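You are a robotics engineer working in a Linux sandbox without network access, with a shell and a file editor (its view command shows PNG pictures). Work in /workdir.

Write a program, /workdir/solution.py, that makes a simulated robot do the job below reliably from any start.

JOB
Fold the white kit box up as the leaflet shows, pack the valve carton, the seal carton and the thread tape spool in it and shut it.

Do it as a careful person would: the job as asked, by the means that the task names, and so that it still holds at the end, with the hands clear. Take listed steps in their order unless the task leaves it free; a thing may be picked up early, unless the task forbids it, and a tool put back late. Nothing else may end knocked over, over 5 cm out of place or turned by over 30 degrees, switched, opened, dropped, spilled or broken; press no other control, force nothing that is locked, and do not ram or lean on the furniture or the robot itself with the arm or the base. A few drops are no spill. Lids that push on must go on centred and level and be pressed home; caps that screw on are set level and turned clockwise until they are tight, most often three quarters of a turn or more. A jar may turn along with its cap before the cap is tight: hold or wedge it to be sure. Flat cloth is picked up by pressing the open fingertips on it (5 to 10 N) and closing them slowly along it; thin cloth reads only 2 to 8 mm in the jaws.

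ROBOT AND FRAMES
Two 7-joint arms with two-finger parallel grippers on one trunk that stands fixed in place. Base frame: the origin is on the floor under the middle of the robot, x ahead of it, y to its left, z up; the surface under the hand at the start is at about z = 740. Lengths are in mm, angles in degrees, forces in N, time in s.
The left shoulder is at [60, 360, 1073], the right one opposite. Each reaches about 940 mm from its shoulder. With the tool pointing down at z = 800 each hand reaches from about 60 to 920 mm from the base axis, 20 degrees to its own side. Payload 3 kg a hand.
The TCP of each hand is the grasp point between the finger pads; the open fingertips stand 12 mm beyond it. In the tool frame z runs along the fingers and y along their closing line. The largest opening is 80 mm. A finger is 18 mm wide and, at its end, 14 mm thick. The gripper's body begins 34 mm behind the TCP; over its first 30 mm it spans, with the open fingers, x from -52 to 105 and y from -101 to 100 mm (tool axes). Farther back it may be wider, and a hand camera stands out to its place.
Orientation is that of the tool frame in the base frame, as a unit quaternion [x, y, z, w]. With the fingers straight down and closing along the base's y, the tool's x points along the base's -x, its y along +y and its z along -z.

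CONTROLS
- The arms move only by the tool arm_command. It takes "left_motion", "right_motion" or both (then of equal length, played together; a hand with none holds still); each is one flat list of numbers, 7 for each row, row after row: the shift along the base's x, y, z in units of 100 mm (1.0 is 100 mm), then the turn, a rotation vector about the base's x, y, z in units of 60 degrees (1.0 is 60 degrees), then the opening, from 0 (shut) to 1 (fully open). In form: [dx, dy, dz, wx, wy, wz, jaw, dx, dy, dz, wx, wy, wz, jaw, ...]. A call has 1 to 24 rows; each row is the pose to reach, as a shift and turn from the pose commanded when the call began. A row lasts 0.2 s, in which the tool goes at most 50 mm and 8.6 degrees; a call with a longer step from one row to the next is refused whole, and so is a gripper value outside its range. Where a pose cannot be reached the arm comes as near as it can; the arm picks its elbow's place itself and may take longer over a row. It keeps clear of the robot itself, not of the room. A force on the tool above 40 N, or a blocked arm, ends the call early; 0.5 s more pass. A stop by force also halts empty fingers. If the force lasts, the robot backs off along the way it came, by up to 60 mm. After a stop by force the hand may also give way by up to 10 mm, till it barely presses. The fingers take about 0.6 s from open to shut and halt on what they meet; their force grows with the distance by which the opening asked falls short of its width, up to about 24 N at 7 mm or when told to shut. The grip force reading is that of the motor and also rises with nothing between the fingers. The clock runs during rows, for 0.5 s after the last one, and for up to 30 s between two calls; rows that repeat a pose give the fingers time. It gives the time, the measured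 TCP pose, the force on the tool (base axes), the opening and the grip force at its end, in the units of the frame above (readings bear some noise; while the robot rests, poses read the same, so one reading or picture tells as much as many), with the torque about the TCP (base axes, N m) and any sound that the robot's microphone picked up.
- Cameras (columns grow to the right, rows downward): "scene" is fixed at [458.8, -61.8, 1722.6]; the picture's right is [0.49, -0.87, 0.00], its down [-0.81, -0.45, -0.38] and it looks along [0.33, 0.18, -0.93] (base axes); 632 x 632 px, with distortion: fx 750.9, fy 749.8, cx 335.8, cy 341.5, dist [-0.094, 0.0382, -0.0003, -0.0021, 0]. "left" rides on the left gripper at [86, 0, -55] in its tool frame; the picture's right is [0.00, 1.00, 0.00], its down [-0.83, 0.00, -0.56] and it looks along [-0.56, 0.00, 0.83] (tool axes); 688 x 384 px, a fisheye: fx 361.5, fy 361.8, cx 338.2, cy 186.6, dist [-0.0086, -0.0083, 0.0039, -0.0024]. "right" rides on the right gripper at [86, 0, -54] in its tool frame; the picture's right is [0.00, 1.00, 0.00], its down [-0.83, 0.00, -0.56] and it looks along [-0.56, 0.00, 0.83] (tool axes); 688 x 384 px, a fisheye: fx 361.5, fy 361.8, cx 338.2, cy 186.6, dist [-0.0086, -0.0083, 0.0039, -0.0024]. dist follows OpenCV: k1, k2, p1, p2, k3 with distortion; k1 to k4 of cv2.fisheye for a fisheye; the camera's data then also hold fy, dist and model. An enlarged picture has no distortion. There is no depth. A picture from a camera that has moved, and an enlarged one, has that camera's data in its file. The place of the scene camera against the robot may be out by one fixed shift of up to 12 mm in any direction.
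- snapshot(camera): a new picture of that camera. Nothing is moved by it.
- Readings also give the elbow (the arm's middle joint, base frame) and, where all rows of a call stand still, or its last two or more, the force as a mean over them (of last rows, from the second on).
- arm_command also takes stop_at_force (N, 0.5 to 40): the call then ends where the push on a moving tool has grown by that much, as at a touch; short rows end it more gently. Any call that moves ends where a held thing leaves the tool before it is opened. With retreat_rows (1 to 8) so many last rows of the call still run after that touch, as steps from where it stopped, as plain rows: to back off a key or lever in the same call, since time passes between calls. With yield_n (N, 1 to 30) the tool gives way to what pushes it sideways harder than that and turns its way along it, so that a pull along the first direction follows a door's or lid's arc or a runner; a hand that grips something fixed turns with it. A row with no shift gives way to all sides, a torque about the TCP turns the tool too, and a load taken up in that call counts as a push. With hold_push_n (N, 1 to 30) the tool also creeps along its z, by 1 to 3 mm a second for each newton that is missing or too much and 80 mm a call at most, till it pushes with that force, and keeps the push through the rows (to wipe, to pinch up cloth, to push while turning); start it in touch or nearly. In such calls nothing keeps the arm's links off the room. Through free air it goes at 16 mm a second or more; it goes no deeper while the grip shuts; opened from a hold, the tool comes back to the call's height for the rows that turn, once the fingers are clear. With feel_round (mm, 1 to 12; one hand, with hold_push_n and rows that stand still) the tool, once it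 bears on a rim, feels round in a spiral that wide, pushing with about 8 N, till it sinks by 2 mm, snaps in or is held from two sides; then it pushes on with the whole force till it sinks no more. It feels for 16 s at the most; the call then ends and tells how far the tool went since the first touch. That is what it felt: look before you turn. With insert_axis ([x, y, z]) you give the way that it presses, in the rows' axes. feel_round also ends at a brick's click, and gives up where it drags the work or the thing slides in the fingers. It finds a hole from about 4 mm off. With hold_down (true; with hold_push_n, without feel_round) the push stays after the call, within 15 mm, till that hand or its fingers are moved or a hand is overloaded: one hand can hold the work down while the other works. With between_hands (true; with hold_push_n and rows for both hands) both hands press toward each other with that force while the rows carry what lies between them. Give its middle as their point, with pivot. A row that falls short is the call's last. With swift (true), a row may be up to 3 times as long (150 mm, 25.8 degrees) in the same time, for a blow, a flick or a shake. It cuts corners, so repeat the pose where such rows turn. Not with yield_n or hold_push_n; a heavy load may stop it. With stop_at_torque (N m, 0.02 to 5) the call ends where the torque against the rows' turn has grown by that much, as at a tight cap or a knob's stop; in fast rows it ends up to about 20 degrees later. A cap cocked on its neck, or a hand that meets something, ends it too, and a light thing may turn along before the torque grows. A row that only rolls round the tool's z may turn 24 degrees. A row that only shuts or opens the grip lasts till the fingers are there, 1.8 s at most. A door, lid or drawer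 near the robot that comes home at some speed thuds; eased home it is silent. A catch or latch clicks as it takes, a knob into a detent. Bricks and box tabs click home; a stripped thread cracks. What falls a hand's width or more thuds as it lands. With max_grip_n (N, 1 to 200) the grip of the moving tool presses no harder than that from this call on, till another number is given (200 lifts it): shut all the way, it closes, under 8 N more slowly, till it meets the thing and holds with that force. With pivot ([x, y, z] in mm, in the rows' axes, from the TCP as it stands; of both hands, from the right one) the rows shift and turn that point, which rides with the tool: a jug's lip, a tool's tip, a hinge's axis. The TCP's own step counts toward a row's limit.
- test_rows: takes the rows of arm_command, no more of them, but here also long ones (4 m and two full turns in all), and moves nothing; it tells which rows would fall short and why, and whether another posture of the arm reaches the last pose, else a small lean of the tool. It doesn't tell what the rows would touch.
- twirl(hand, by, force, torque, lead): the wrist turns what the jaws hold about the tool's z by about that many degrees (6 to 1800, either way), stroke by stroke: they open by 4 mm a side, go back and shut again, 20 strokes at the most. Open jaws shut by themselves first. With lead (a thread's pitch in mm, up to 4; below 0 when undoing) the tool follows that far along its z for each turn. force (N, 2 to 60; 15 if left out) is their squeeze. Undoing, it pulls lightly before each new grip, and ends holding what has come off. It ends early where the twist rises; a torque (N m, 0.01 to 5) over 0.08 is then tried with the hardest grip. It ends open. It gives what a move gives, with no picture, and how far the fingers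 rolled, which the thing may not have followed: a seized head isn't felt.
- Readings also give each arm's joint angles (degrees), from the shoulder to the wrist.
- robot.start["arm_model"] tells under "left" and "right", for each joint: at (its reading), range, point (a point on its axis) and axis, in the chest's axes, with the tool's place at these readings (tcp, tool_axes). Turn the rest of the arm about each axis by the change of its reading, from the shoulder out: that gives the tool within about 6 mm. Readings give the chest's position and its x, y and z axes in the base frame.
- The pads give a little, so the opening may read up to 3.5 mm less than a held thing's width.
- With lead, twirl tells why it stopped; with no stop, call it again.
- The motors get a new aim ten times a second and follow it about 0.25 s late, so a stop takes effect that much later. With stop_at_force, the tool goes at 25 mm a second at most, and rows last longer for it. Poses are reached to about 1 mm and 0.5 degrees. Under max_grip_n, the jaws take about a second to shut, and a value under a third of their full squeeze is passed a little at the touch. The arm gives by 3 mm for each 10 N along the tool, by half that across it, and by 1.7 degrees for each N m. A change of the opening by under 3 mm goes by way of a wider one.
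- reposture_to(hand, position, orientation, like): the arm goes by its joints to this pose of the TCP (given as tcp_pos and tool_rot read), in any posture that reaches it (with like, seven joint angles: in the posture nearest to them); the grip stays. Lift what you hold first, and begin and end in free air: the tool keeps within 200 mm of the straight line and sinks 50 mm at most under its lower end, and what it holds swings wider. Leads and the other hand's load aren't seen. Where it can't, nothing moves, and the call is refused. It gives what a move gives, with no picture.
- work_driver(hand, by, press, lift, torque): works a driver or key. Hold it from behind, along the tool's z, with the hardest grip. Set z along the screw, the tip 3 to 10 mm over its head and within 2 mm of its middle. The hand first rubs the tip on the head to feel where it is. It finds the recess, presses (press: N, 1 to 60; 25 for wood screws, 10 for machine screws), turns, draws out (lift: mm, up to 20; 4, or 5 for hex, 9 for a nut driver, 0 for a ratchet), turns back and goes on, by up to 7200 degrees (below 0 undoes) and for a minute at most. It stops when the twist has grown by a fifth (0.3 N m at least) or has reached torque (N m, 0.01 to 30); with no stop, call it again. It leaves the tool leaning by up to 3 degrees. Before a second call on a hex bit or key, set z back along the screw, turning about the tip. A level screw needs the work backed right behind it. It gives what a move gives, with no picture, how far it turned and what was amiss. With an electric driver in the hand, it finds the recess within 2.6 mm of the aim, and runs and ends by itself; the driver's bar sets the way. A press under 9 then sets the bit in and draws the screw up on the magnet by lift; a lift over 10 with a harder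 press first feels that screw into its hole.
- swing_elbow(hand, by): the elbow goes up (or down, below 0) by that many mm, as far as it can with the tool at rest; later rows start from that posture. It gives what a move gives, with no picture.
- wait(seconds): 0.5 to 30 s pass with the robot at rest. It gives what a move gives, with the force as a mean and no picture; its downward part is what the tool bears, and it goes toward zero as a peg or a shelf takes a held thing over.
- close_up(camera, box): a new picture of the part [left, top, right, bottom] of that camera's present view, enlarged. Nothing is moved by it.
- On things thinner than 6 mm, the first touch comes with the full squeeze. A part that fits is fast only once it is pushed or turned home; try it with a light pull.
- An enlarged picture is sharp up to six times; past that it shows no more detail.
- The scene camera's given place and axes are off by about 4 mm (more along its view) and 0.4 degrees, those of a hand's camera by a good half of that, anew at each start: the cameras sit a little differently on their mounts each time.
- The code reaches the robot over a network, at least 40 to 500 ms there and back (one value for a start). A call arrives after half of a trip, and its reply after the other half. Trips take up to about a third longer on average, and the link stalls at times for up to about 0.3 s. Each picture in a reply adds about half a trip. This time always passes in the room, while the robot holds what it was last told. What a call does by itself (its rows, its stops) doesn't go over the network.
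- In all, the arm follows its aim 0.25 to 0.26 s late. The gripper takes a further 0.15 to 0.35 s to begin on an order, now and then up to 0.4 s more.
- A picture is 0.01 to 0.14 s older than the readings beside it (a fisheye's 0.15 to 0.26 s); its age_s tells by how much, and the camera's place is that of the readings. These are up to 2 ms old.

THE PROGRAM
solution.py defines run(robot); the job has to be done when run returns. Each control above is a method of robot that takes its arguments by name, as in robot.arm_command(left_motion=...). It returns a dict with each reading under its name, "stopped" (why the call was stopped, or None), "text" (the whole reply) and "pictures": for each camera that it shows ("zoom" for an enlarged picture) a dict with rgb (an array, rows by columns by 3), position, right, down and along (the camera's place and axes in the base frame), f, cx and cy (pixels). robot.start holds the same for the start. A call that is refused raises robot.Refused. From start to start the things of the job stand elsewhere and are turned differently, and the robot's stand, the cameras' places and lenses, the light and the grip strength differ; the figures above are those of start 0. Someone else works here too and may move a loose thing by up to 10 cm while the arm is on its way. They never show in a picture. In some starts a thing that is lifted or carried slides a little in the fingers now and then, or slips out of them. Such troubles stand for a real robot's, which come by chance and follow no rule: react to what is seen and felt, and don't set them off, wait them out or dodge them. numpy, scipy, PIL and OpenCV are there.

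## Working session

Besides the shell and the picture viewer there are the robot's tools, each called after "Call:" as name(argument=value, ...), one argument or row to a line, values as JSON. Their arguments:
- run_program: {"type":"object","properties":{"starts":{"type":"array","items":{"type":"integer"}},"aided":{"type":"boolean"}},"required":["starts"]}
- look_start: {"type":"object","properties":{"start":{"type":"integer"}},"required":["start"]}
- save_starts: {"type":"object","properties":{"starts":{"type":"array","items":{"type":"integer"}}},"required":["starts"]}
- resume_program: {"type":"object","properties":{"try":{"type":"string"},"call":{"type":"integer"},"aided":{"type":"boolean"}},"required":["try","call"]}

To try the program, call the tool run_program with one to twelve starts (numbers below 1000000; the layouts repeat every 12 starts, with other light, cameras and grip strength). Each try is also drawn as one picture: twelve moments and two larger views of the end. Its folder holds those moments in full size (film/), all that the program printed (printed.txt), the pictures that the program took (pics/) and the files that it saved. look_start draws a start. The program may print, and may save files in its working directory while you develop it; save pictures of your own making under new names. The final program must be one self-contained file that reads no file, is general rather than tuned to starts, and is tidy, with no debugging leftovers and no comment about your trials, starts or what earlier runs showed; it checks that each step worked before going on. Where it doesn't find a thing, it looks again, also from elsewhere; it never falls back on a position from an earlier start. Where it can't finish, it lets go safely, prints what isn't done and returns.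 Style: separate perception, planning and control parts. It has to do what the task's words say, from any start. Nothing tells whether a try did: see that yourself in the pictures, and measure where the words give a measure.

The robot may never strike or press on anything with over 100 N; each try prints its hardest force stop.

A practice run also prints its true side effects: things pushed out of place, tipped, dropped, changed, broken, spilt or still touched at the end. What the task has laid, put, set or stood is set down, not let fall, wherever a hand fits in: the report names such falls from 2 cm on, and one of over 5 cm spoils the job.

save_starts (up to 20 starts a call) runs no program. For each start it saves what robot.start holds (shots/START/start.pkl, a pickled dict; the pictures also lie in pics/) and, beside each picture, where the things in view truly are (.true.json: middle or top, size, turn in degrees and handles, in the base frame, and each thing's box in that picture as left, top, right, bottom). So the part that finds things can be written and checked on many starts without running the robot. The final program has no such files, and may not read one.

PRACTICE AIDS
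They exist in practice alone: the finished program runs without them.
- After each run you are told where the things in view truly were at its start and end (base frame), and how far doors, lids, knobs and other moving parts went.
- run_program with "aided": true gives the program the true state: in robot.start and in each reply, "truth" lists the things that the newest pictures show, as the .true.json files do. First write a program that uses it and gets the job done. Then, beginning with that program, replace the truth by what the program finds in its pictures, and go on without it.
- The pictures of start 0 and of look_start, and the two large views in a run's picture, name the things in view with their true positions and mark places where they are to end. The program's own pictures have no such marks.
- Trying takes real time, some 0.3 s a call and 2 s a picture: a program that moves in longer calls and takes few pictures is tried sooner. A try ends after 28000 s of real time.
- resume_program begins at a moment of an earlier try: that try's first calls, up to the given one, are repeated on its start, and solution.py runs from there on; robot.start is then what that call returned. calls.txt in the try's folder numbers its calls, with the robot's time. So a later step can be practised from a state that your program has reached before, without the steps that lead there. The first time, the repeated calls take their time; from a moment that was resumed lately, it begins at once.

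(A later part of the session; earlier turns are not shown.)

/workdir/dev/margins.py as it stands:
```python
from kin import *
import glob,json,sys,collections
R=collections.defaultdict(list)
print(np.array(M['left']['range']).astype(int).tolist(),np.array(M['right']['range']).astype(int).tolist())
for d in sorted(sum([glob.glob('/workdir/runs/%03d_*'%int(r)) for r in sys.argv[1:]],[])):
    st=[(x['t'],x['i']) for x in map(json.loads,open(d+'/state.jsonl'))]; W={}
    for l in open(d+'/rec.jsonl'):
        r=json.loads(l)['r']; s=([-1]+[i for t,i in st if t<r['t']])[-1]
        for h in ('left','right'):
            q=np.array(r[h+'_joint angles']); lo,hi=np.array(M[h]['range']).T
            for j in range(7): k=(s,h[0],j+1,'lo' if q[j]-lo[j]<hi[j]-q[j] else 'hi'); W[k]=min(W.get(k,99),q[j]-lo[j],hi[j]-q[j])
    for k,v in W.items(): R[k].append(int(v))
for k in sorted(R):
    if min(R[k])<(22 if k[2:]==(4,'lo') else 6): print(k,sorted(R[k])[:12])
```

Call:
resume_program(
  try="061_start136",
  call=286,
  aided=true,
)

```text
start 136: the program ran to its end; ended at 931 s after 76 calls; force stops 0; side effects: none; picture: runs/062_start136/film.png
truly, at the start (base frame, mm): white kit box middle [666.0, 99.0, 741.0], turned 2.0 degrees; valve carton middle [850.0, -210.0, 750.0], turned -75.0 degrees; white kit box inside top [666.0, 101.0, 743.0], turned 2.0 degrees; seal carton middle [740.0, -174.0, 750.0], turned -72.0 degrees; thread tape spool middle [636.0, -191.0, 749.0], turned -74.0 degrees; white kit box left back ear middle [548.0, 212.0, 741.0], turned to 0.0 degrees (shut 90.0, open 0.0); white kit box back wall middle [661.0, 217.0, 741.0], turned to 0.0 degrees (shut 90.0, open 0.0); white kit box left side middle [553.0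, 95.0, 741.0], turned to -0.0 degrees (shut 90.0, open 0.0); white kit box left lid wing middle [554.0, 330.0, 741.0], turned to 0.0 degrees (shut 90.0, open 0.0); white kit box lid middle [657.0, 330.0, 741.0], turned to -0.0 degrees (shut 90.0, open 0.0); white kit box right back ear middle [774.0, 221.0, 741.0], turned to 0.0 degrees (shut 90.0, open 0.0); white kit box right side middle [779.0, 103.0, 741.0], turned to -0.0 degrees (shut 90.0, open 0.0); white kit box left front ear middle [557.0, -23.0, 741.0], turned to -0.0 degrees (shut 90.0, open 0.0); white kit box right lid wing middle [760.0, 337.0, 741.0], turned to 0.0 degrees (shut 90.0, open 0.0); white kit box front wall middle [670.0, -19.0, 741.0], turned to -0.0 degrees (shut 90.0, open 0.0); white kit box lid flap middle [653.0, 438.0, 741.0], turned to -0.0 degrees (shut 90.0, open 0.0)
truly, at the end (base frame, mm): white kit box middle [576.0, 146.0, 741.0], turned 3.0 degrees; valve carton middle [572.0, 190.0, 753.0], turned -177.0 degrees; white kit box inside top [576.0, 147.0, 743.0], turned 3.0 degrees; seal carton middle [740.0, -174.0, 750.0], turned -72.0 degrees; thread tape spool middle [636.0, -191.0, 749.0], turned -74.0 degrees; white kit box lid flap middle [559.0, 426.0, 881.0], turned to 68.3 degrees (shut 90.0, open 0.0); white kit box left lid wing middle [468.0, 345.0, 830.0], turned to 49.8 degrees (shut 90.0, open 0.0); white kit box lid middle [563.0, 356.0, 815.0], turned to -0.6 degrees (shut 90.0, open 0.0); white kit box right lid wing middle [659.0, 356.0, 830.0], turned to 49.9 degrees (shut 90.0, open 0.0); white kit box wall top middle [581.0, 57.0, 795.0], turned to 81.8 degrees (shut 90.0, open 0.0); white kit box front wall middle [581.0, 54.0, 768.0], turned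 to 89.5 degrees (shut 90.0, open 0.0); white kit box left back ear middle [513.0, 233.0, 768.0], turned to 85.6 degrees (shut 90.0, open 0.0); white kit box inner wall middle [581.0, 61.0, 769.0], turned to 97.4 degrees (shut 90.0, open 0.0); white kit box back wall middle [569.0, 260.0, 756.0], turned to 31.9 degrees (shut 90.0, open 0.0); white kit box right back ear middle [628.0, 239.0, 768.0], turned to 85.9 degrees (shut 90.0, open 0.0); white kit box left side middle [489.0, 141.0, 768.0], turned to 89.6 degrees (shut 90.0, open 0.0)
truly, parts that move: white kit box left back ear turns from 90 (shut) to 0 (open) degrees: 0 at the start, -39.2 to 148.4 on the way, 85.6 at the end; white kit box back wall turns from 90 (shut) to 0 (open) degrees: 0 at the start, -0.6 to 87.7 on the way, 31.9 at the end; white kit box left side turns from 90 (shut) to 0 (open) degrees: -0 at the start, -2.3 to 150.9 on the way, 89.6 at the end; white kit box left lid wing turns from 90 (shut) to 0 (open) degrees: 0 at the start, 0 to 99.3 on the way, 49.8 at the end; white kit box lid turns from 90 (shut) to 0 (open) degrees: -0 at the start, -1.5 to 0.9 on the way, -0.6 at the end; white kit box right back ear turns from 90 (shut) to 0 (open) degrees: 0 at the start, -34.7 to 148.5 on the way, 85.9 at the end; white kit box right side turns from 90 (shut) to 0 (open) degrees: -0 at the start, -0 to 149.9 on the way, 90.1 at the end; white kit box left front ear turns from 90 (shut) to 0 (open) degrees: -0 at the start, -38.8 to 148.3 on the way, 89.6 at the end
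Setback in the step 'pack the valve carton': stopped in row 3 (right hand): the held thing left the tool; the commanded pose is now the measured one
Setback in the step 'pack the valve carton': something is in the way
Setback in the step 'pack the valve carton': stopped in row 9 (right hand): the held thing left the tool; the commanded pose is now the measured one
```

```bash
cd /workdir && ./L 62 | cut -c1-170 | head -50; cat src/1_geometry.py
```

```text
18:28
# 062_start136
== 15 pack the valve carton #287
  stand_aside:1 #288 |l |r | white 576,146,741 y3 t0 valve 850,-210,750 y-75 t0 seal  740,-174,750 y-72 t0 threa 636,-191,749 y-74 t0 LFE=90 RFE=90 LBE=86 FW=90 WT=82 IW=
  sight valve 852.0,-210.7 y105 m3 w44
  sight valve 851.3,-209.6 y105 m1 w44
  pack:4 #297 |l |r F-0.6,-0.1,3.1 |
  pack:6 #298 |l |r F0.4,0.3,2.1 g44.2 |
  carry:4 #299 |l |r g20.0 | valve 852,-210,750 y-75 t0  STOP row 3 (right hand): the held thing left the tool; the commanded pose is now the
PRINT Setback in the step 'pack the valve carton': stopped in row 3 (right hand): the held thing left the tool; the commanded pose is now the measured one
look 575.1,145.9 3.4 FW=89 WT=89 IW=99 BW=32 FL=69 RS=89 RW=49 RFE=90 RBE=85 LS=90 LW=50 LFE=90 LBE=86 sup 0.94  ERR -0.5,0.0,0.1 WT+8
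  sight valve 853.4,-210.2 y105 m3 w44
  sight valve 852.8,-209.0 y105 m1 w44
  pack:4 #315 |l |r |  STOP row 13 (right hand): the force on the tool changed by as much as was asked; the
PRINT Setback in the step 'pack the valve carton': something is in the way
  views:2 #317 |l e-3.5,-2.6,0.8 |r |
look 575.3,145.9 3.4  sup 0.92  ERR -0.4,0.0,0.1 WT+7
  sight valve 853.3,-210.0 y106 m4 w44
  sight valve 852.5,-209.0 y105 m2 w44
  pack:4 #330 |l |r F-0.7,-1.2,4.6 |
  pack:6 #331 |l |r F-0.3,0.3,3.0 g44.4 |
  carry:4 #332 |l |r g44.4 | valve 851,-211,789 y-75 t0
  carry:5 #333 |l F-0.5,1.7,-1.1 |r g20.2 | valve 841,-189,750 y-82 t0  STOP row 9 (right hand): the held thing left the tool; the commanded pose is now the
PRINT Setback in the step 'pack the valve carton': stopped in row 9 (right hand): the held thing left the tool; the commanded pose is now the measured one
  complete:8 #335 |l |r e1.5,-3.9,-0.4 |
look 575.3,145.9 3.5  sup 0.93  ERR -0.4,-0.0,0.1 WT+8
  sight valve 842.6,-188.7 y98 m5 w44
  sight valve 841.8,-188.3 y99 m1 w44
  pack:4 #349 |l |r F1.2,0.8,2.2 |
  pack:6 #350 |l |r F-0.7,0.4,2.1 g44.1 |
  carry:4 #351 |l |r g44.1 | valve 842,-188,793 y-82 t0
  carry:5 #352 |l |r g44.1 | valve 576,192,826 y-177 t4
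  held 3.5,0.2,-0.0
  carry:16 #355 |l |r g44.1 | valve 572,192,826 y-177 t4
  carry:17 #356 |l |r g44.1 | valve 572,189,759 y-177 t4
  pack:14 #357 |l |r | valve 572,190,753 y-177 t0
  views:2 #359 |l |r e0.4,-6.1,-1.5 |
look 575.1,146.1 3.4  sup 0.93 v@0,42 ERR -0.6,0.1,0.1 WT+8
"""Fold the kit box as its leaflet shows, pack three things in it and shut it.

Parts: geometry and the model of the box; perception (the hand cameras); planning (poses and
paths, without any motion); control (the arms); the job (the steps, each checked by a look).
Lengths are in mm, angles in degrees and forces in N.
"""
from collections import namedtuple

import cv2
import numpy as np
from scipy.optimize import least_squares
from scipy.spatial import KDTree
from scipy.spatial.transform import Rotation

# ------------------------------------------------------------------------------------------------
# Geometry
# ------------------------------------------------------------------------------------------------

X, Y, Z = np.eye(3)
TABLE_Z = 740.0
HANDS = ("left", "right")
SHOULDER = {"left": np.array([60.0, 360.0]), "right": np.array([60.0, -360.0])}
DOWN = np.diag([-1.0, 1.0, -1.0])  # fingers down, camera toward the robot
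OPEN = 80.0
TIP = 12.0  # from the TCP to the fingertips
FINGER_HALF_WIDTH = 9.0
FINGER_THICK = 14.0


def unit(v):
    v = np.asarray(v, float)
    return v / np.maximum(np.linalg.norm(v, axis=-1, keepdims=True), 1e-12)


def cos_sin(angle):
    return np.cos(np.radians(angle)), np.sin(np.radians(angle))


def rot(axis, angle):
    return Rotation.from_rotvec(unit(axis) * np.radians(angle)).as_matrix()


def turn_between(a, b):
    """The rotation vector that takes orientation a to orientation b."""
    return np.degrees(Rotation.from_matrix(b @ a.T).as_rotvec())


def heading(v):
    return np.degrees(np.arctan2(v[1], v[0]))


def wrap(angle, period=360.0, middle=0.0):
    return (angle - middle + period / 2) % period - period / 2 + middle


def steps(start, end, size):
    """Values from just after start up to end, at most size apart."""
    count = int(np.ceil(np.max(np.abs(np.subtract(end, start))) / size))
    return np.linspace(start, end, max(count, 1) + 1)[1:]


def tool_axes(fingers, camera):
    """The orientation with the fingers pointing one way and the camera standing out another."""
    z = unit(fingers)
    x = unit(camera - z * np.dot(camera, z))
    return np.column_stack([x, np.cross(z, x), z])


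def upright(camera, lean=(0, 0)):
    """Fingers down, with the top of the tool leaning toward x and y by the given angles."""
    lean = np.array([*lean, 0.0])
    return rot(np.cross(Z, lean), np.linalg.norm(lean)) @ tool_axes(-Z, camera)


class Pose:
    """Place, orientation and opening of a hand."""

    def __init__(self, position, axes, gap):
        self.position = np.asarray(position, float)
        self.axes = np.asarray(axes, float)
        self.gap = float(gap)

    def moved(self, shift=(0, 0, 0), gap=None):
        return Pose(self.position + shift, self.axes, self.gap if gap is None else gap)

    def toward(self, other, share):
        turn = turn_between(self.axes, other.axes)
        return Pose(self.position + (other.position - self.position) * share,
                    rot(turn, np.linalg.norm(turn) * share) @ self.axes,
                    self.gap + (other.gap - self.gap) * share)

    def distance(self, other):
        return np.linalg.norm(other.position - self.position)

    def turn(self, other):
        return np.linalg.norm(turn_between(self.axes, other.axes))


class Frame:
    """A place and a heading on the table top."""

    def __init__(self, centre, yaw):
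        self.centre = np.array([centre[0], centre[1], TABLE_Z])
        self.yaw = float(yaw)
        self.axes = rot(Z, yaw)

    def world(self, points):
        return self.centre + np.asarray(points, float) @ self.axes.T

    def local(self, points):
        return (np.asarray(points, float) - self.centre) @ self.axes

    def distance(self, other):
        return np.linalg.norm(other.centre - self.centre)

    def toward(self, other, share):
        return Frame(self.centre + (other.centre - self.centre) * share,
                     self.yaw + wrap(other.yaw - self.yaw) * share)

    def pose(self, point, axes, gap, at=(0, 0, 0)):
        """The hand pose that puts the tool point `at` on a point; all given in this frame."""
        axes = self.axes @ axes
        return Pose(self.world(point) - axes @ np.asarray(at, float), axes, gap)


# ------------------------------------------------------------------------------------------------
# The box and the things that go in it
#
# The box's frame lies in the middle of its base, with x toward the far side and y toward the lid.
# ------------------------------------------------------------------------------------------------

CARD = 3.0
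BASE_X, BASE_Y = 86.5, 91.5  # from the middle of the base to its creases
SIDE_HEIGHT = 53.5
RIM = 56.0  # the height of the folded tray
LID_CREASE, FLAP_CREASE, WING_CREASE = 144.6, 317.6, 82.0
SIDE_NAME = {1: "far", -1: "near"}

Panel = namedtuple("Panel", "parent hinge outward outline")


def blank_panels():
    """The panels of the flat blank, each after the one that it hangs on."""
    def symmetric(*half):
        return [*half, *[(-x, y) for x, y in reversed(half)]]

    panels = {
        "base": Panel(None, None, None, symmetric((BASE_X, -BASE_Y), (BASE_X, BASE_Y))),
        "front wall": Panel("base", (0, -BASE_Y), (0, -1), symmetric((88, -144.7), (88, -BASE_Y))),
        "wall top": Panel("front wall", (0, -144.7), (0, -1), symmetric((84, -151.4), (84, -144.7))),
        "inner wall": Panel("wall top", (0, -151.4), (0, -1), symmetric((81, -202.7), (84, -151.4))),
        "back wall": Panel("base", (0, BASE_Y), (0, 1),
                           symmetric((BASE_X, BASE_Y), (BASE_X, LID_CREASE))),
        "lid": Panel("back wall", (0, LID_CREASE), (0, 1),
                     symmetric((WING_CREASE, LID_CREASE), (WING_CREASE, FLAP_CREASE))),
        "flap": Panel("lid", (0, FLAP_CREASE), (0, 1),
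                      symmetric((77.5, FLAP_CREASE), (66.5, 363.5))),
    }
    side = [(BASE_X, -88.2), (140, -88.2), (140, 88.2), (BASE_X, 88.2)]
    ear = [(90, 88.2), (138, 88.2), (138, 128.5), (128, 148.5), (90, 148.5)]
    wing = [(82, 150.5), (100, 159), (116, 178), (127.5, 202), (127.5, 294), (82, 312)]
    for sx, name in SIDE_NAME.items():
        panels[f"{name} side"] = Panel("base", (sx * BASE_X, 0), (sx, 0),
                                       [(sx * x, y) for x, y in side])
        panels[f"{name} wing"] = Panel("lid", (sx * WING_CREASE, 230.6), (sx, 0),
                                       [(sx * x, y) for x, y in wing])
        for sy, end in ((-1, "front"), (1, "back")):
            panels[f"{name} {end} ear"] = Panel(f"{name} side", (sx * 113.5, sy * 88.2), (0, sy),
                                                [(sx * x, sy * y) for x, y in ear])
    return panels


PANELS = blank_panels()
FOLDS = [name for name, panel in PANELS.items() if panel.parent]


def panel_motions(angles):
    """The turn and shift that take each panel from the flat blank to its folded place."""
    motions = {"base": (np.eye(3), np.zeros(3))}
    for name in FOLDS:
        parent, hinge, (ox, oy), _ = PANELS[name]
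        hinge = np.array([*hinge, CARD / 2])
        fold = cv2.Rodrigues(np.radians(angles.get(name, 0.0)) * np.array([oy, -ox, 0.0]))[0]
        turn, shift = motions[parent]
        motions[name] = turn @ fold, shift + turn @ (hinge - fold @ hinge)
    return motions


def folded_point(name, angles, point):
    turn, shift = panel_motions(angles)[name]
    return np.asarray(point, float) @ turn.T + shift


class Box(Frame):
    """Where the box lies and how far each panel is folded (0 is flat, 90 is as in the leaflet)."""

    def __init__(self, centre, yaw, angles=None):
        super().__init__(centre, yaw)
        self.angles = {**dict.fromkeys(FOLDS, 0.0), **(angles or {})}

    def folded(self, angles):
        return Box(self.centre, self.yaw, {**self.angles, **angles})

    def placed(self, frame):
        return Box(frame.centre, frame.yaw, self.angles)

    def holds(self, place):
        return np.abs(self.local(place.centre)).max() < BASE_X - 10


Item = namedtuple("Item", "name colour length width height round slot")
ITEMS = (Item("valve carton", "red", 115, 44, 21, False, (0, 47)),
         Item("seal carton", "green", 70, 48, 20, False, (-33, -27)),
         Item("thread tape spool", "blue", 53, 53, 18, True, (40, -26)))
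```

```bash
cd /workdir && cat src/2_perception.py; awk 'length>100{print FILENAME":"FNR": "length}' src/*.py
```

```text
# ------------------------------------------------------------------------------------------------
# Perception
# ------------------------------------------------------------------------------------------------

BAND_FACING = 0.72  # the cosine from which on a cut edge counts as facing the camera
MOUNT_PLAY = np.array([1.5, 1.5, 2.0, 0.2, 0.2, 0.2])  # of a hand camera: shifts, then turns


def ramp(values, low, high):
    return np.clip((values - low) / (high - low), 0, 1)


def sample(image, pixels):
    return cv2.remap(image, pixels.astype(np.float32), None, cv2.INTER_LINEAR)


def fill(mask, pixels):
    return cv2.fillPoly(mask, [np.int32(pixels * 16)], 1, shift=4)


def find_tint(picture):
    """A camera's colour cast, from the palest parts of a picture with white card in it."""
    pixels = cv2.blur(np.float32(picture["rgb"]), (3, 3)).reshape(-1, 3)
    pale = pixels[(pixels.max(axis=1) < 245) & (pixels @ [1, -1.72, 1] > 0)]
    level = pale.min(axis=1)
    white = np.median(pale[level >= np.percentile(level, 80)], axis=0)
    return white / white[1]


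class View:
    """A picture of a hand camera, sorted into what is green table, white card and cut edge."""

    def __init__(self, hand, picture, pose, mount, tint):
        self.hand, self.picture = hand, picture
        self.set_mount(mount)
        balanced = np.minimum(picture["rgb"] / tint, 255 / tint.max()) / 220
        self.rgb = cv2.GaussianBlur(np.float32(balanced), (0, 0), 0.8)
        self.clear = self.clear_of_fingers(pose)
        red, green, blue = cv2.split(self.rgb)
        grey = (red + blue) / 2
        self.green = ramp(1 - grey / (green + 0.01), 0.09, 0.17) * self.clear
        self.white = (1 - self.green) * ramp(np.minimum(red, blue), 0.2, 0.3) * self.clear
        self.brown = np.minimum(red - blue, 4 * (green - blue)) * self.clear
        self.slope = np.dstack([cv2.Sobel(grey, -1, *order, scale=1 / 8) * self.clear
                                for order in ((1, 0), (0, 1))])

    def coloured(self, colour):
        red, green, blue = cv2.split(self.rgb)
        excess = {"red": red - 1.6 * np.maximum(green, blue),
                  "green": green - np.maximum(1.55 * red, 1.3 * blue),
                  "blue": blue - 1.08 * np.maximum(red, green)}[colour]
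        return np.uint8(excess * self.clear > 0.025)

    def set_mount(self, mount):
        """Correct the camera's given place by a shift and a turn in its own axes."""
        axes = np.column_stack([self.picture[key] for key in ("right", "down", "along")])
        self.position = self.picture["position"] + axes @ mount[:3]
        self.axes = axes @ cv2.Rodrigues(np.radians(mount[3:]))[0]

    def project(self, points):
        lens = self.picture
        local = (points - self.position) @ self.axes
        radius = np.hypot(local[..., :1], local[..., 1:2]) + 1e-9
        angle = np.minimum(np.arctan2(radius, local[..., 2:]), 1.6)
        bent = angle * np.polyval([*lens["dist"][::-1], 1], angle ** 2)
        return local[..., :2] * bent / radius * [lens["f"], lens["fy"]] + [lens["cx"], lens["cy"]]

    def empty_mask(self):
        return np.zeros(self.rgb.shape[:2], np.uint8)

    def clear_of_fingers(self, pose):
        mask, inner = self.empty_mask(), pose.gap / 2 - 2
        for side in (-1, 1):
            finger = np.array([(x, side * y, z) for x in (-14, 9) for y, z in (
                (inner, TIP), (inner + 19, TIP), (inner, -20), (inner + 60, -40))])
            pixels = self.project(pose.position + finger @ pose.axes.T)
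            fill(mask, cv2.convexHull(np.float32(pixels)))
        mask[[0, -1]] = mask[:, [0, -1]] = 1
        return np.float32(1 - cv2.dilate(mask, np.ones((5, 5))))

    def from_above(self, image, frame, xs, ys, height=0.0):
        """An image redrawn as a map of a level plane, with a row for each x of the frame."""
        grid = np.dstack(np.meshgrid(xs, ys, [height], indexing="ij"))
        return sample(image, self.project(frame.world(grid)))

    def cover(self, edge):
        """Up to 1 where something white covers the table, down to -1 where the table is bare."""
        corners = np.array([[5, -450, 0], [5, 600, 0], [450, 600, 0], [450, -450, 0], [5, -450, 0]])
        border = np.vstack([steps(a, b, 25) for a, b in zip(corners, corners[1:])])
        return self.white * fill(self.empty_mask(), self.project(edge.world(border))) - self.green


def find_table_edge(views):
    """The table's near edge, as a frame at its right end with x pointing onto the table. The
    views have to be taken from beyond that edge, so that they do not show the table's front."""
    xs, ys = np.arange(400.0, 700.0), np.arange(-500.0, 700.0, 4)
    points = []
    for view in views:
        green, clear = (view.from_above(image, Frame((0, 0), 0), xs, ys)
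                        for image in (view.green, view.clear))
        rise = cv2.filter2D(green, -1, np.sign(np.arange(-12.0, 13))[:, None] / 12)
        rise *= cv2.erode(clear, np.ones((25, 1)))
        for y, column in zip(ys, rise.T):
            first = np.argmax(column > 0.6)
            if first:
                points.append((xs[first + np.argmax(column[first:first + 12])], y))
    if len(points) < 60:
        return None
    x, y = np.transpose(points)
    lines = [(slope, np.median(x - slope * y)) for slope in np.linspace(-0.2, 0.2, 101)]
    on_line = max((np.abs(x - np.polyval(line, y)) < 2.5 for line in lines), key=np.sum)
    if on_line.sum() < 60:
        return None
    line, end = np.polyfit(y[on_line], x[on_line], 1), y[on_line].min()
    return Frame((np.polyval(line, end), end), -np.degrees(np.arctan(line[0])))


Outline = namedtuple("Outline", "panel start middle outward crease")
Edges = namedtuple("Edges", "panel point pixel normal facing")


def crease_at(name, point):
    """The number of the fold that a point on a panel's border lies on; -1 on a cut edge."""
    for number, fold in enumerate(FOLDS):
        parent, hinge, outward, outline = PANELS[fold]
        ends = [corner for corner in np.array(outline) if abs((corner - hinge) @ outward) < 0.01]
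        detour = sum(np.linalg.norm(point - end) for end in ends) - np.linalg.norm(ends[0] - ends[1])
        if name in (fold, parent) and detour < 1e-6:
            return number
    return -1


def blank_outline():
    """The borders of all panels, in short pieces."""
    pieces = []
    for number, (name, panel) in enumerate(PANELS.items()):
        corners = np.array([(x, y, CARD / 2) for x, y in panel.outline])
        for a, b in zip(corners, np.roll(corners, -1, axis=0)):
            outward = unit(np.cross(b - a, Z))
            outward *= np.sign(outward @ (a - corners.mean(axis=0)))
            nodes = [a, *steps(a, b, 7)]
            pieces += [(number, p, (p + q) / 2, outward, crease_at(name, (p + q)[:2] / 2))
                       for p, q in zip(nodes, nodes[1:])]
    return Outline(*map(np.array, zip(*pieces)))


OUTLINE = blank_outline()
CORNERS = np.array([[(*panel.outline[min(k, len(panel.outline) - 1)], CARD / 2) for k in range(6)]
                    for panel in PANELS.values()])


class Shape:
    """A box as it stands in the room, and what a view should show of it."""

    def __init__(self, box):
        turns, shifts = zip(*panel_motions(box.angles).values())
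        self.turns, self.shifts = box.axes @ np.array(turns), box.world(shifts)
        self.folds = np.array([*(box.angles[name] for name in FOLDS), 0.0])

    def place(self, panel, points):
        return np.einsum("nij,nj->ni", self.turns[panel], points) + self.shifts[panel]

    def silhouette(self, view):
        mask, pixels = view.empty_mask(), view.project(self.place(OUTLINE.panel, OUTLINE.start))
        for number in range(len(PANELS)):
            fill(mask, pixels[OUTLINE.panel == number])
        return mask

    def hides(self, eye, points):
        """Whether each point lies behind some panel, within the cone from the eye through it."""
        corners = CORNERS @ self.turns.transpose(0, 2, 1) + self.shifts[:, None] - eye
        cone = np.cross(corners, np.roll(corners, -1, axis=1))
        cone *= np.sign(cone @ corners.mean(axis=1)[..., None])
        normals, rays = self.turns[..., 2], (points - eye).T
        depth = np.sum(normals * corners[:, 0], axis=1, keepdims=True)
        behind = (normals @ rays - depth) * np.sign(depth) > 0.3
        return np.any(behind & np.all(cone @ rays >= 0, axis=1), axis=0)

    def edges(self, view):
        """The visible cut edges and folded creases. A cut edge that faces the camera shows as a
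        brown band; all others show as the border of the panel's visible face."""
        turns, fold = self.turns[OUTLINE.panel], self.folds[OUTLINE.crease]
        to_eye = unit(view.position - self.place(OUTLINE.panel, OUTLINE.middle))
        to_eye = np.einsum("nji,nj->ni", turns, to_eye)
        facing = np.sum(to_eye * OUTLINE.outward, axis=1) * (OUTLINE.crease < 0)
        face = np.sign(to_eye[:, 2]) * (facing < BAND_FACING) * CARD / 2
        mitre = np.tan(np.radians(np.clip(fold, 0, 100) / 2)) * (face > 0)
        point = OUTLINE.middle + face[:, None] * (Z - mitre[:, None] * OUTLINE.outward)
        place = self.place(OUTLINE.panel, point)
        pixel = view.project(place)
        along = view.project(self.place(OUTLINE.panel, point + np.cross(Z, OUTLINE.outward))) - pixel
        normal = unit(along[:, ::-1] * [-1, 1]) * np.sign(to_eye[:, 2:])
        seen = (((OUTLINE.crease < 0) | (np.abs(fold) > 40)) & ~self.hides(view.position, place)
                & (sample(view.clear, pixel[None])[0] > 0.5))
        return Edges(*(values[seen] for values in (OUTLINE.panel, point, pixel, normal, facing)))


def edge_strength(view, edges, offsets):
    """How clearly each edge shows at these offsets across it; from 1 up it is plain to see."""
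    if not len(edges.pixel):
        return np.zeros((0, len(offsets)))
    normal, facing = edges.normal[:, None], edges.facing[:, None]
    pixels = edges.pixel[:, None] + normal * np.asarray(offsets)[:, None]
    spread = [normal[..., ::-1] * [-along, along] for along in (-2, 0, 2)]
    slope, brown = (sum(sample(image, pixels + shift) for shift in spread) / len(spread)
                    for image in (view.slope, view.brown))
    fall = -np.sum(slope * normal, axis=2) / 0.04
    return np.where(facing >= BAND_FACING, brown / 0.08, np.where(facing > 0.2, fall, np.abs(fall)))


def measure_edges(view, edges, reach):
    """Where each edge lies within this many pixels of its expected place, and how surely."""
    offsets = np.arange(-reach - 1, reach + 1.1, 0.5)
    strength = edge_strength(view, edges, offsets)
    before, here, after = strength[:, :-4], strength[:, 2:-2], strength[:, 4:]
    peaks = np.sqrt(np.clip(here, 0, 4)) * ((here > before) & (here > after))
    best = np.arange(len(peaks)), np.argmax(peaks / (1 + (offsets[2:-2] / reach) ** 2 / 2), axis=1)
    bend = np.maximum(2 * here - before - after, 1e-6)
    offset = offsets[2:-2][best[1]] + np.clip((after - before) / (2 * bend), -1, 1)[best]
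    return offset, ramp(peaks[best], 0.5, 1.0)


class BoxFit:
    """Fits the model of the box to a set of views."""

    def __init__(self, views, edge):
        self.views = views
        self.covers = [view.cover(edge) for view in views]

    def coverage(self, box):
        """How well the box covers the white and leaves the green bare."""
        shape = Shape(box)
        return sum(np.vdot(cover, np.float32(shape.silhouette(view)))
                   for view, cover in zip(self.views, self.covers)) / 40

    def agreement(self, box):
        """The coverage, and how well the box's edges lie on edges in the pictures."""
        shape = Shape(box)
        return self.coverage(box) + sum(
            np.sum(ramp(edge_strength(view, shape.edges(view), (-1, 1)).max(axis=1), 0.2, 1) - 0.35)
            for view in self.views)

    def slide(self, box):
        """Shift and turn the box for as long as its coverage grows."""
        best = self.coverage(box)
        pivot = box.local(Shape(box).place(OUTLINE.panel, OUTLINE.middle).mean(axis=0))
        for stride in (16, 8, 4, 2):
            improved = True
            while improved:
                improved = False
                for x, y, turn in np.vstack([np.eye(3), -np.eye(3)]) * [1, 1, 0.4] * stride:
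                    centre = box.world(pivot - rot(Z, turn) @ pivot + [x, y, 0])
                    trial = box.placed(Frame(centre, box.yaw + turn))
                    if (value := self.coverage(trial)) > best:
                        box, best, improved = trial, value, True
        return box

    def scan(self, box, names):
        """Try each of these folds at all angles, and take one that fits clearly better."""
        for name in sorted(names, key=FOLDS.index):
            angles = range(-45 if name.endswith("ear") else -6, 125, 3)
            best = max((box.folded({name: angle}) for angle in angles), key=self.agreement)
            if self.agreement(best) > self.agreement(box) + 5:
                box = best
        return box

    def refine(self, box, loose, mounts=None):
        """Least squares on the edges. Loose folds move freely, the others only a little. With
        mounts, the blank is taken as the gauge and the cameras' mounts are corrected instead."""
        def changed(values):
            if mounts:
                mounts.update(zip(HANDS, values[-12:].reshape(2, 6) * MOUNT_PLAY))
                for view in self.views:
                    view.set_mount(mounts[view.hand])
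            return Box(box.centre[:2] + 10 * values[:2], box.yaw + 5 * values[2],
                       {name: box.angles[name] + (3 if name in loose else 0.6) * value
                        for name, value in zip(FOLDS, values[3:])})

        def misfit(values, found, reach):
            shape, misses = Shape(changed(values)), [values]
            for view, edges, offset, weight in found:
                shift = view.project(shape.place(edges.panel, edges.point)) - edges.pixel
                miss = np.sum(shift * edges.normal, axis=1) - offset
                misses.append(weight * miss / np.hypot(1, 3 * miss / reach))
            return np.concatenate(misses)

        values = [*np.zeros(3 + len(FOLDS)),
                  *np.ravel([mounts[hand] / MOUNT_PLAY for hand in mounts or ()])]
        for reach in (6, 4, 3, 2):
            shape = Shape(changed(np.array(values)))
            found = [(view, edges, *measure_edges(view, edges, reach))
                     for view, edges in zip(self.views, map(shape.edges, self.views))]
            values = least_squares(misfit, values, args=(found, reach), max_nfev=6).x
        return changed(values)

    def settle(self, box, loose):
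        fits = [self.refine(self.slide(box), loose)]
        while len(fits) < 4 and (other := self.scan(fits[-1], loose)) is not fits[-1]:
            fits.append(self.refine(self.slide(other), loose))
        return self.refine(max(fits, key=self.agreement), loose)

    def support(self, box):
        """The share of the box's visible edges that the pictures show."""
        shape = Shape(box)
        shown = np.concatenate([edge_strength(view, shape.edges(view), (-1, 0, 1)).max(axis=1) > 0.5
                                for view in self.views])
        return shown.sum() / max(len(shown), 100)

    def conflict(self, box):
        """The share of the box's border with bare table just inside it or white just outside."""
        shape, wrong, known = Shape(box), 0, 1
        for view, cover in zip(self.views, self.covers):
            inside = shape.silhouette(view)
            for mask, sign in ((inside, -1), (1 - inside, 1)):
                rim = cover[np.abs(cv2.distanceTransform(mask, cv2.DIST_L2, 3) - 6) < 2]
                wrong, known = wrong + np.sum(rim * sign > 0.5), known + np.sum(np.abs(rim) > 0.5)
        return 2 * wrong / known

    def sound(self, box, conflict):
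        return self.support(box) > 0.6 and self.conflict(box) < conflict


def find_blank(views, edge, mounts):
    """Search the table for the flat blank, and correct the cameras' mounts by it."""
    fit = BoxFit(views, edge)
    places = [edge.world([x, y, 0]) for x in range(50, 300, 70) for y in range(200, 700, 70)]
    guesses = [fit.slide(max((Box(place, yaw) for place in places), key=fit.coverage))
               for yaw in range(-150, 181, 30)]
    box = fit.refine(max(guesses, key=fit.coverage), (), mounts)
    return box if fit.sound(box, 0.1) else None


def track_box(views, edge, guesses, loose):
    """The box as the views show it, from guesses at it and the folds that may have changed."""
    fit = BoxFit(views, edge)
    box = max((fit.settle(guess, loose) for guess in guesses), key=fit.agreement)
    if not fit.sound(box, 0.05):
        around = [box.placed(Frame(box.world([x, y, 0]), box.yaw + turn))
                  for x in (-80, 0, 80) for y in (-80, 0, 80) for turn in (-30, 0, 30)]
        box = max(box, fit.settle(max(around, key=fit.coverage), FOLDS), key=fit.agreement)
    return box if fit.sound(box, 0.1) else None


Sighting = namedtuple("Sighting", "item place misfit")


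def patches(mask, bridge):
    """The pixels of each sizeable patch of a mask, with gaps of this many pixels bridged."""
    count, labels = cv2.connectedComponents(cv2.dilate(mask, np.ones((bridge, bridge))))
    sizes = np.bincount(labels[mask > 0], minlength=count)
    return [cv2.findNonZero(mask * (labels == label)) for label in np.flatnonzero(sizes > 50)]


def item_outlines(item, view):
    """The outlines of the patches of a thing's colour, each with the white label that it frames."""
    coloured = view.coloured(item.colour)
    if item.round:
        return patches(cv2.morphologyEx(coloured, cv2.MORPH_OPEN, np.ones((5, 5))), 9)
    labels = patches(cv2.erode(np.uint8(view.white > 0.5), None), 1)
    outlines = []
    for patch in patches(coloured, 9):
        middle, radius = cv2.minEnclosingCircle(patch)
        framed = [label for label in labels
                  if np.linalg.norm(label - middle, axis=2).max() < 2.5 * radius
                  and KDTree(label[:, 0]).count_neighbors(KDTree(patch[:, 0]), 6) > 3 * radius]
        outlines.append(np.vstack([patch, *framed]))
    return outlines


def sight_item(item, view, edge, within):
    """Where a thing lies, among the places within a test: its footprint is where both its top and its underside fall
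    within its outline. The sighting holds the thing's sizes as it lies, which may be on its side,
    and by how much the footprint differs from them."""
    xs, ys = np.arange(-50.0, 500), np.arange(0.0, 700)
    ways = [item] if item.round else [item, item._replace(width=item.height, height=item.width)]
    sightings = []
    for pixels in item_outlines(item, view):
        outline = np.float32(fill(view.empty_mask(), cv2.convexHull(pixels)))
        for lying in ways:
            heights = [lying.height] if item.round else [lying.height, 0]
            footprint = np.argwhere(np.all([view.from_above(outline, edge, xs, ys, height) > 0.5
                                            for height in heights], axis=0))
            if len(footprint) < 300:
                continue
            (x, y), sides, yaw = cv2.minAreaRect(footprint)
            yaw = 0 if item.round else edge.yaw + yaw + 90 * (sides[0] < sides[1])
            misfit = abs(max(sides) - lying.length) + abs(min(sides) - lying.width)
            sightings.append(Sighting(lying, Frame(edge.world([xs[0] + x, ys[0] + y, 0]), yaw),
                                      misfit + 3 * (lying != item)))
    return min((seen for seen in sightings if seen.misfit < 45 and within(seen.place)),
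               key=lambda seen: seen.misfit, default=None)


def sight_packed(item, views, edge, box):
    """A thing lies in the tray if the views from both ends put it there, and at the same place."""
    sightings = [sight_item(item, view, edge, box.holds) for view in views]
    if all(sightings) and sightings[0].place.distance(sightings[1].place) < 35:
        return min(sightings, key=lambda seen: seen.misfit)
    return None


def held_offset(item, view, pose, underside):
    """How far a held thing sits off the middle of the jaws, from the end that the camera sees."""
    toward = unit(pose.axes[:, 0] * [1, 1, 0])
    tips = Frame(pose.position + pose.axes[:, 2] * TIP, heading(toward))
    xs = np.arange(0.0, 80)
    coloured = cv2.morphologyEx(view.coloured(item.colour), cv2.MORPH_OPEN, np.ones((7, 7)))
    strip = view.from_above(coloured, tips, xs, [-3, 0, 3], underside + item.height * item.round)
    if not strip.any():
        return np.zeros(3)
    return toward * (xs[strip.any(axis=1)].max() - item.length / 2)


class Eyes:
    """The two hand cameras, each with its colour cast and the way it sits on its mount."""

    def __init__(self, robot):
        self.robot = robot
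        self.mounts = {hand: np.zeros(6) for hand in HANDS}
        self.tints = {}

    def view(self, hand, pose):
        picture = self.robot.snapshot(camera=hand)["pictures"][hand]
        if hand not in self.tints:
            self.tints[hand] = find_tint(picture)
        return View(hand, picture, pose, self.mounts[hand], self.tints[hand])
src/1_geometry.py:150: 101
src/1_geometry.py:151: 101
src/2_perception.py:129: 101
src/2_perception.py:193: 101
src/2_perception.py:373: 117
src/3_planning.py:213: 101
src/3_planning.py:274: 101
```

```bash
cd /workdir && ls tmp | grep -i -E "leaf" ; ls pics | head; ls runs | head -3; ls runs/001*/pics | head -20
```

```text
leaf.png
002_start0
003_start0
004_start0ls: cannot access 'runs/001*/pics': No such file or directory
```

View /workdir/runs/061_start136/film.png

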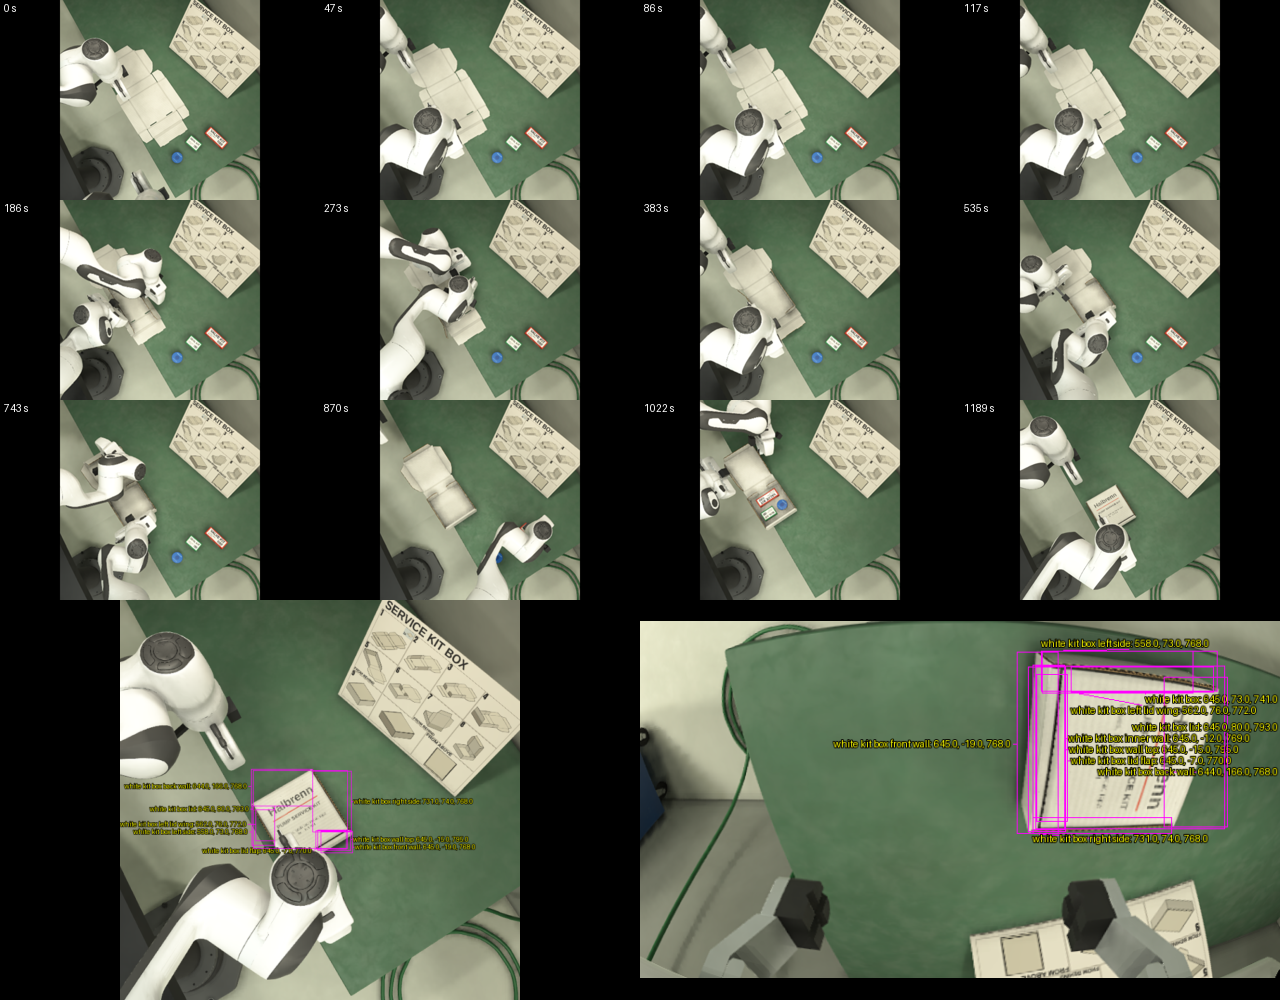

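View /workdir/tmp/leaf.png

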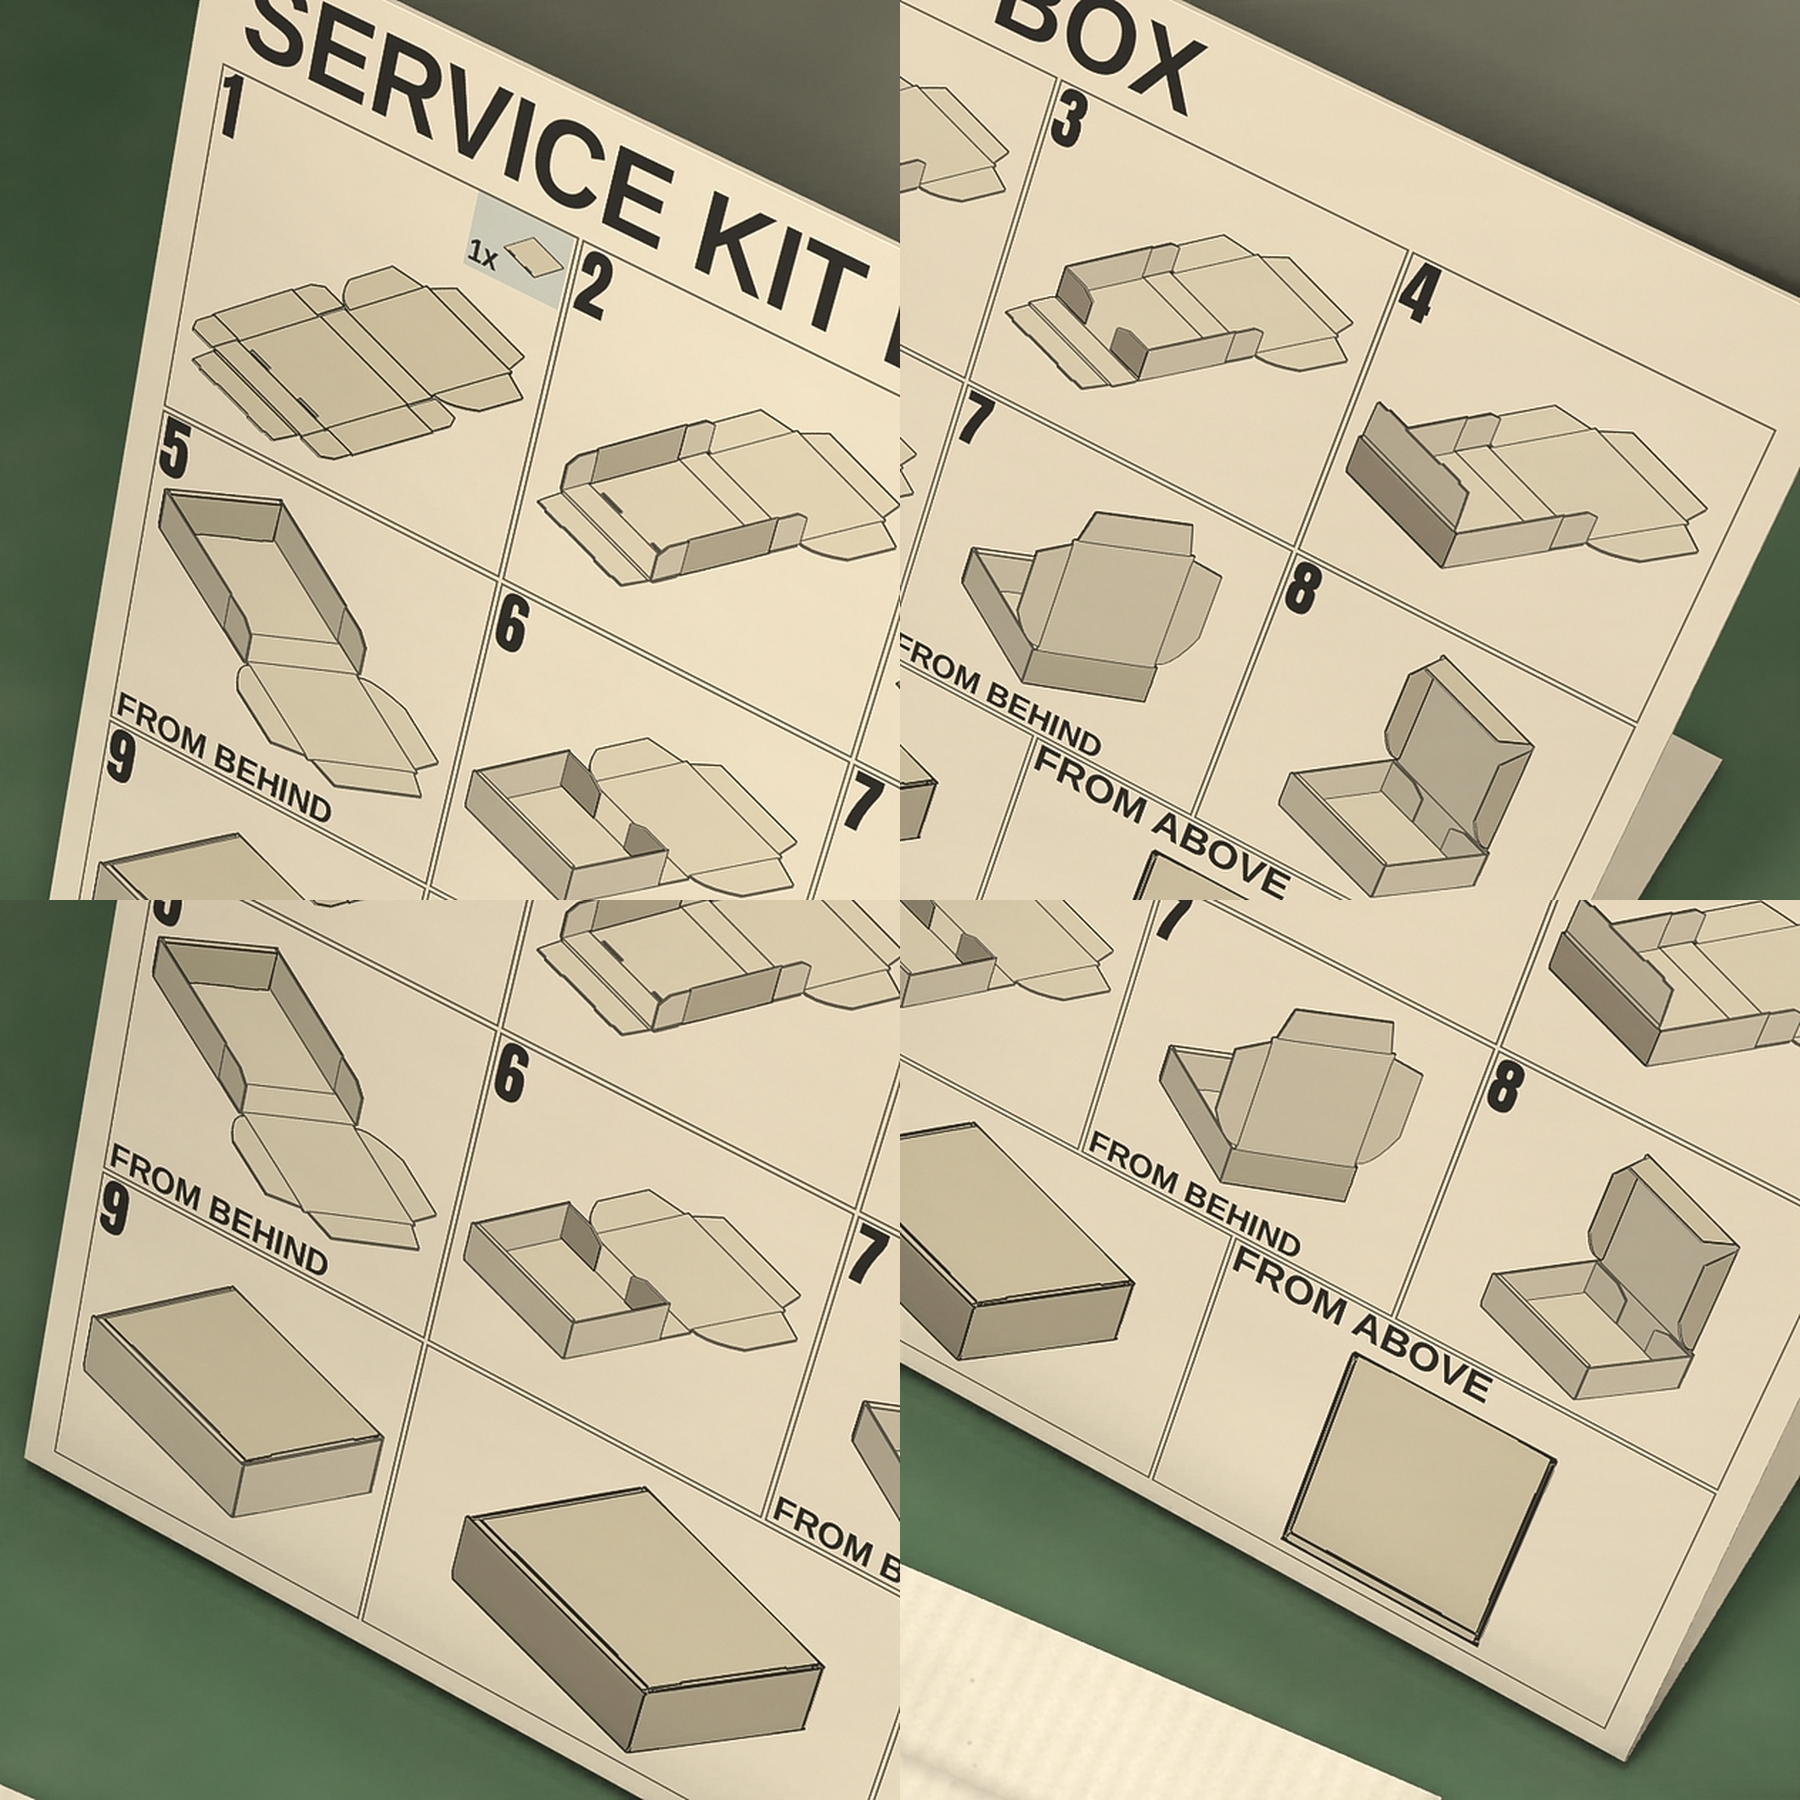

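```bash
cd /workdir && ./P dev/margins.py 61 | cut -c1-200 | tail -30; grep -h -E "SHORT" runs/061*/log.txt | awk '{print $1}' | sort | uniq -c
```

```text
[[-164, 164], [-99, 99], [-164, 164], [6, 174], [-164, 164], [-33, 179], [-209, 119]] [[-164, 164], [-99, 99], [-164, 164], [6, 174], [-164, 164], [-33, 179], [-209, 119]]
(10, 'l', 7, 'hi') [0, 0, 2, 3, 3, 5, 5, 6, 7, 7, 8, 10]
(18, 'r', 6, 'lo') [2, 3, 3, 3, 4, 4, 5, 6, 6, 6, 7, 7]
```

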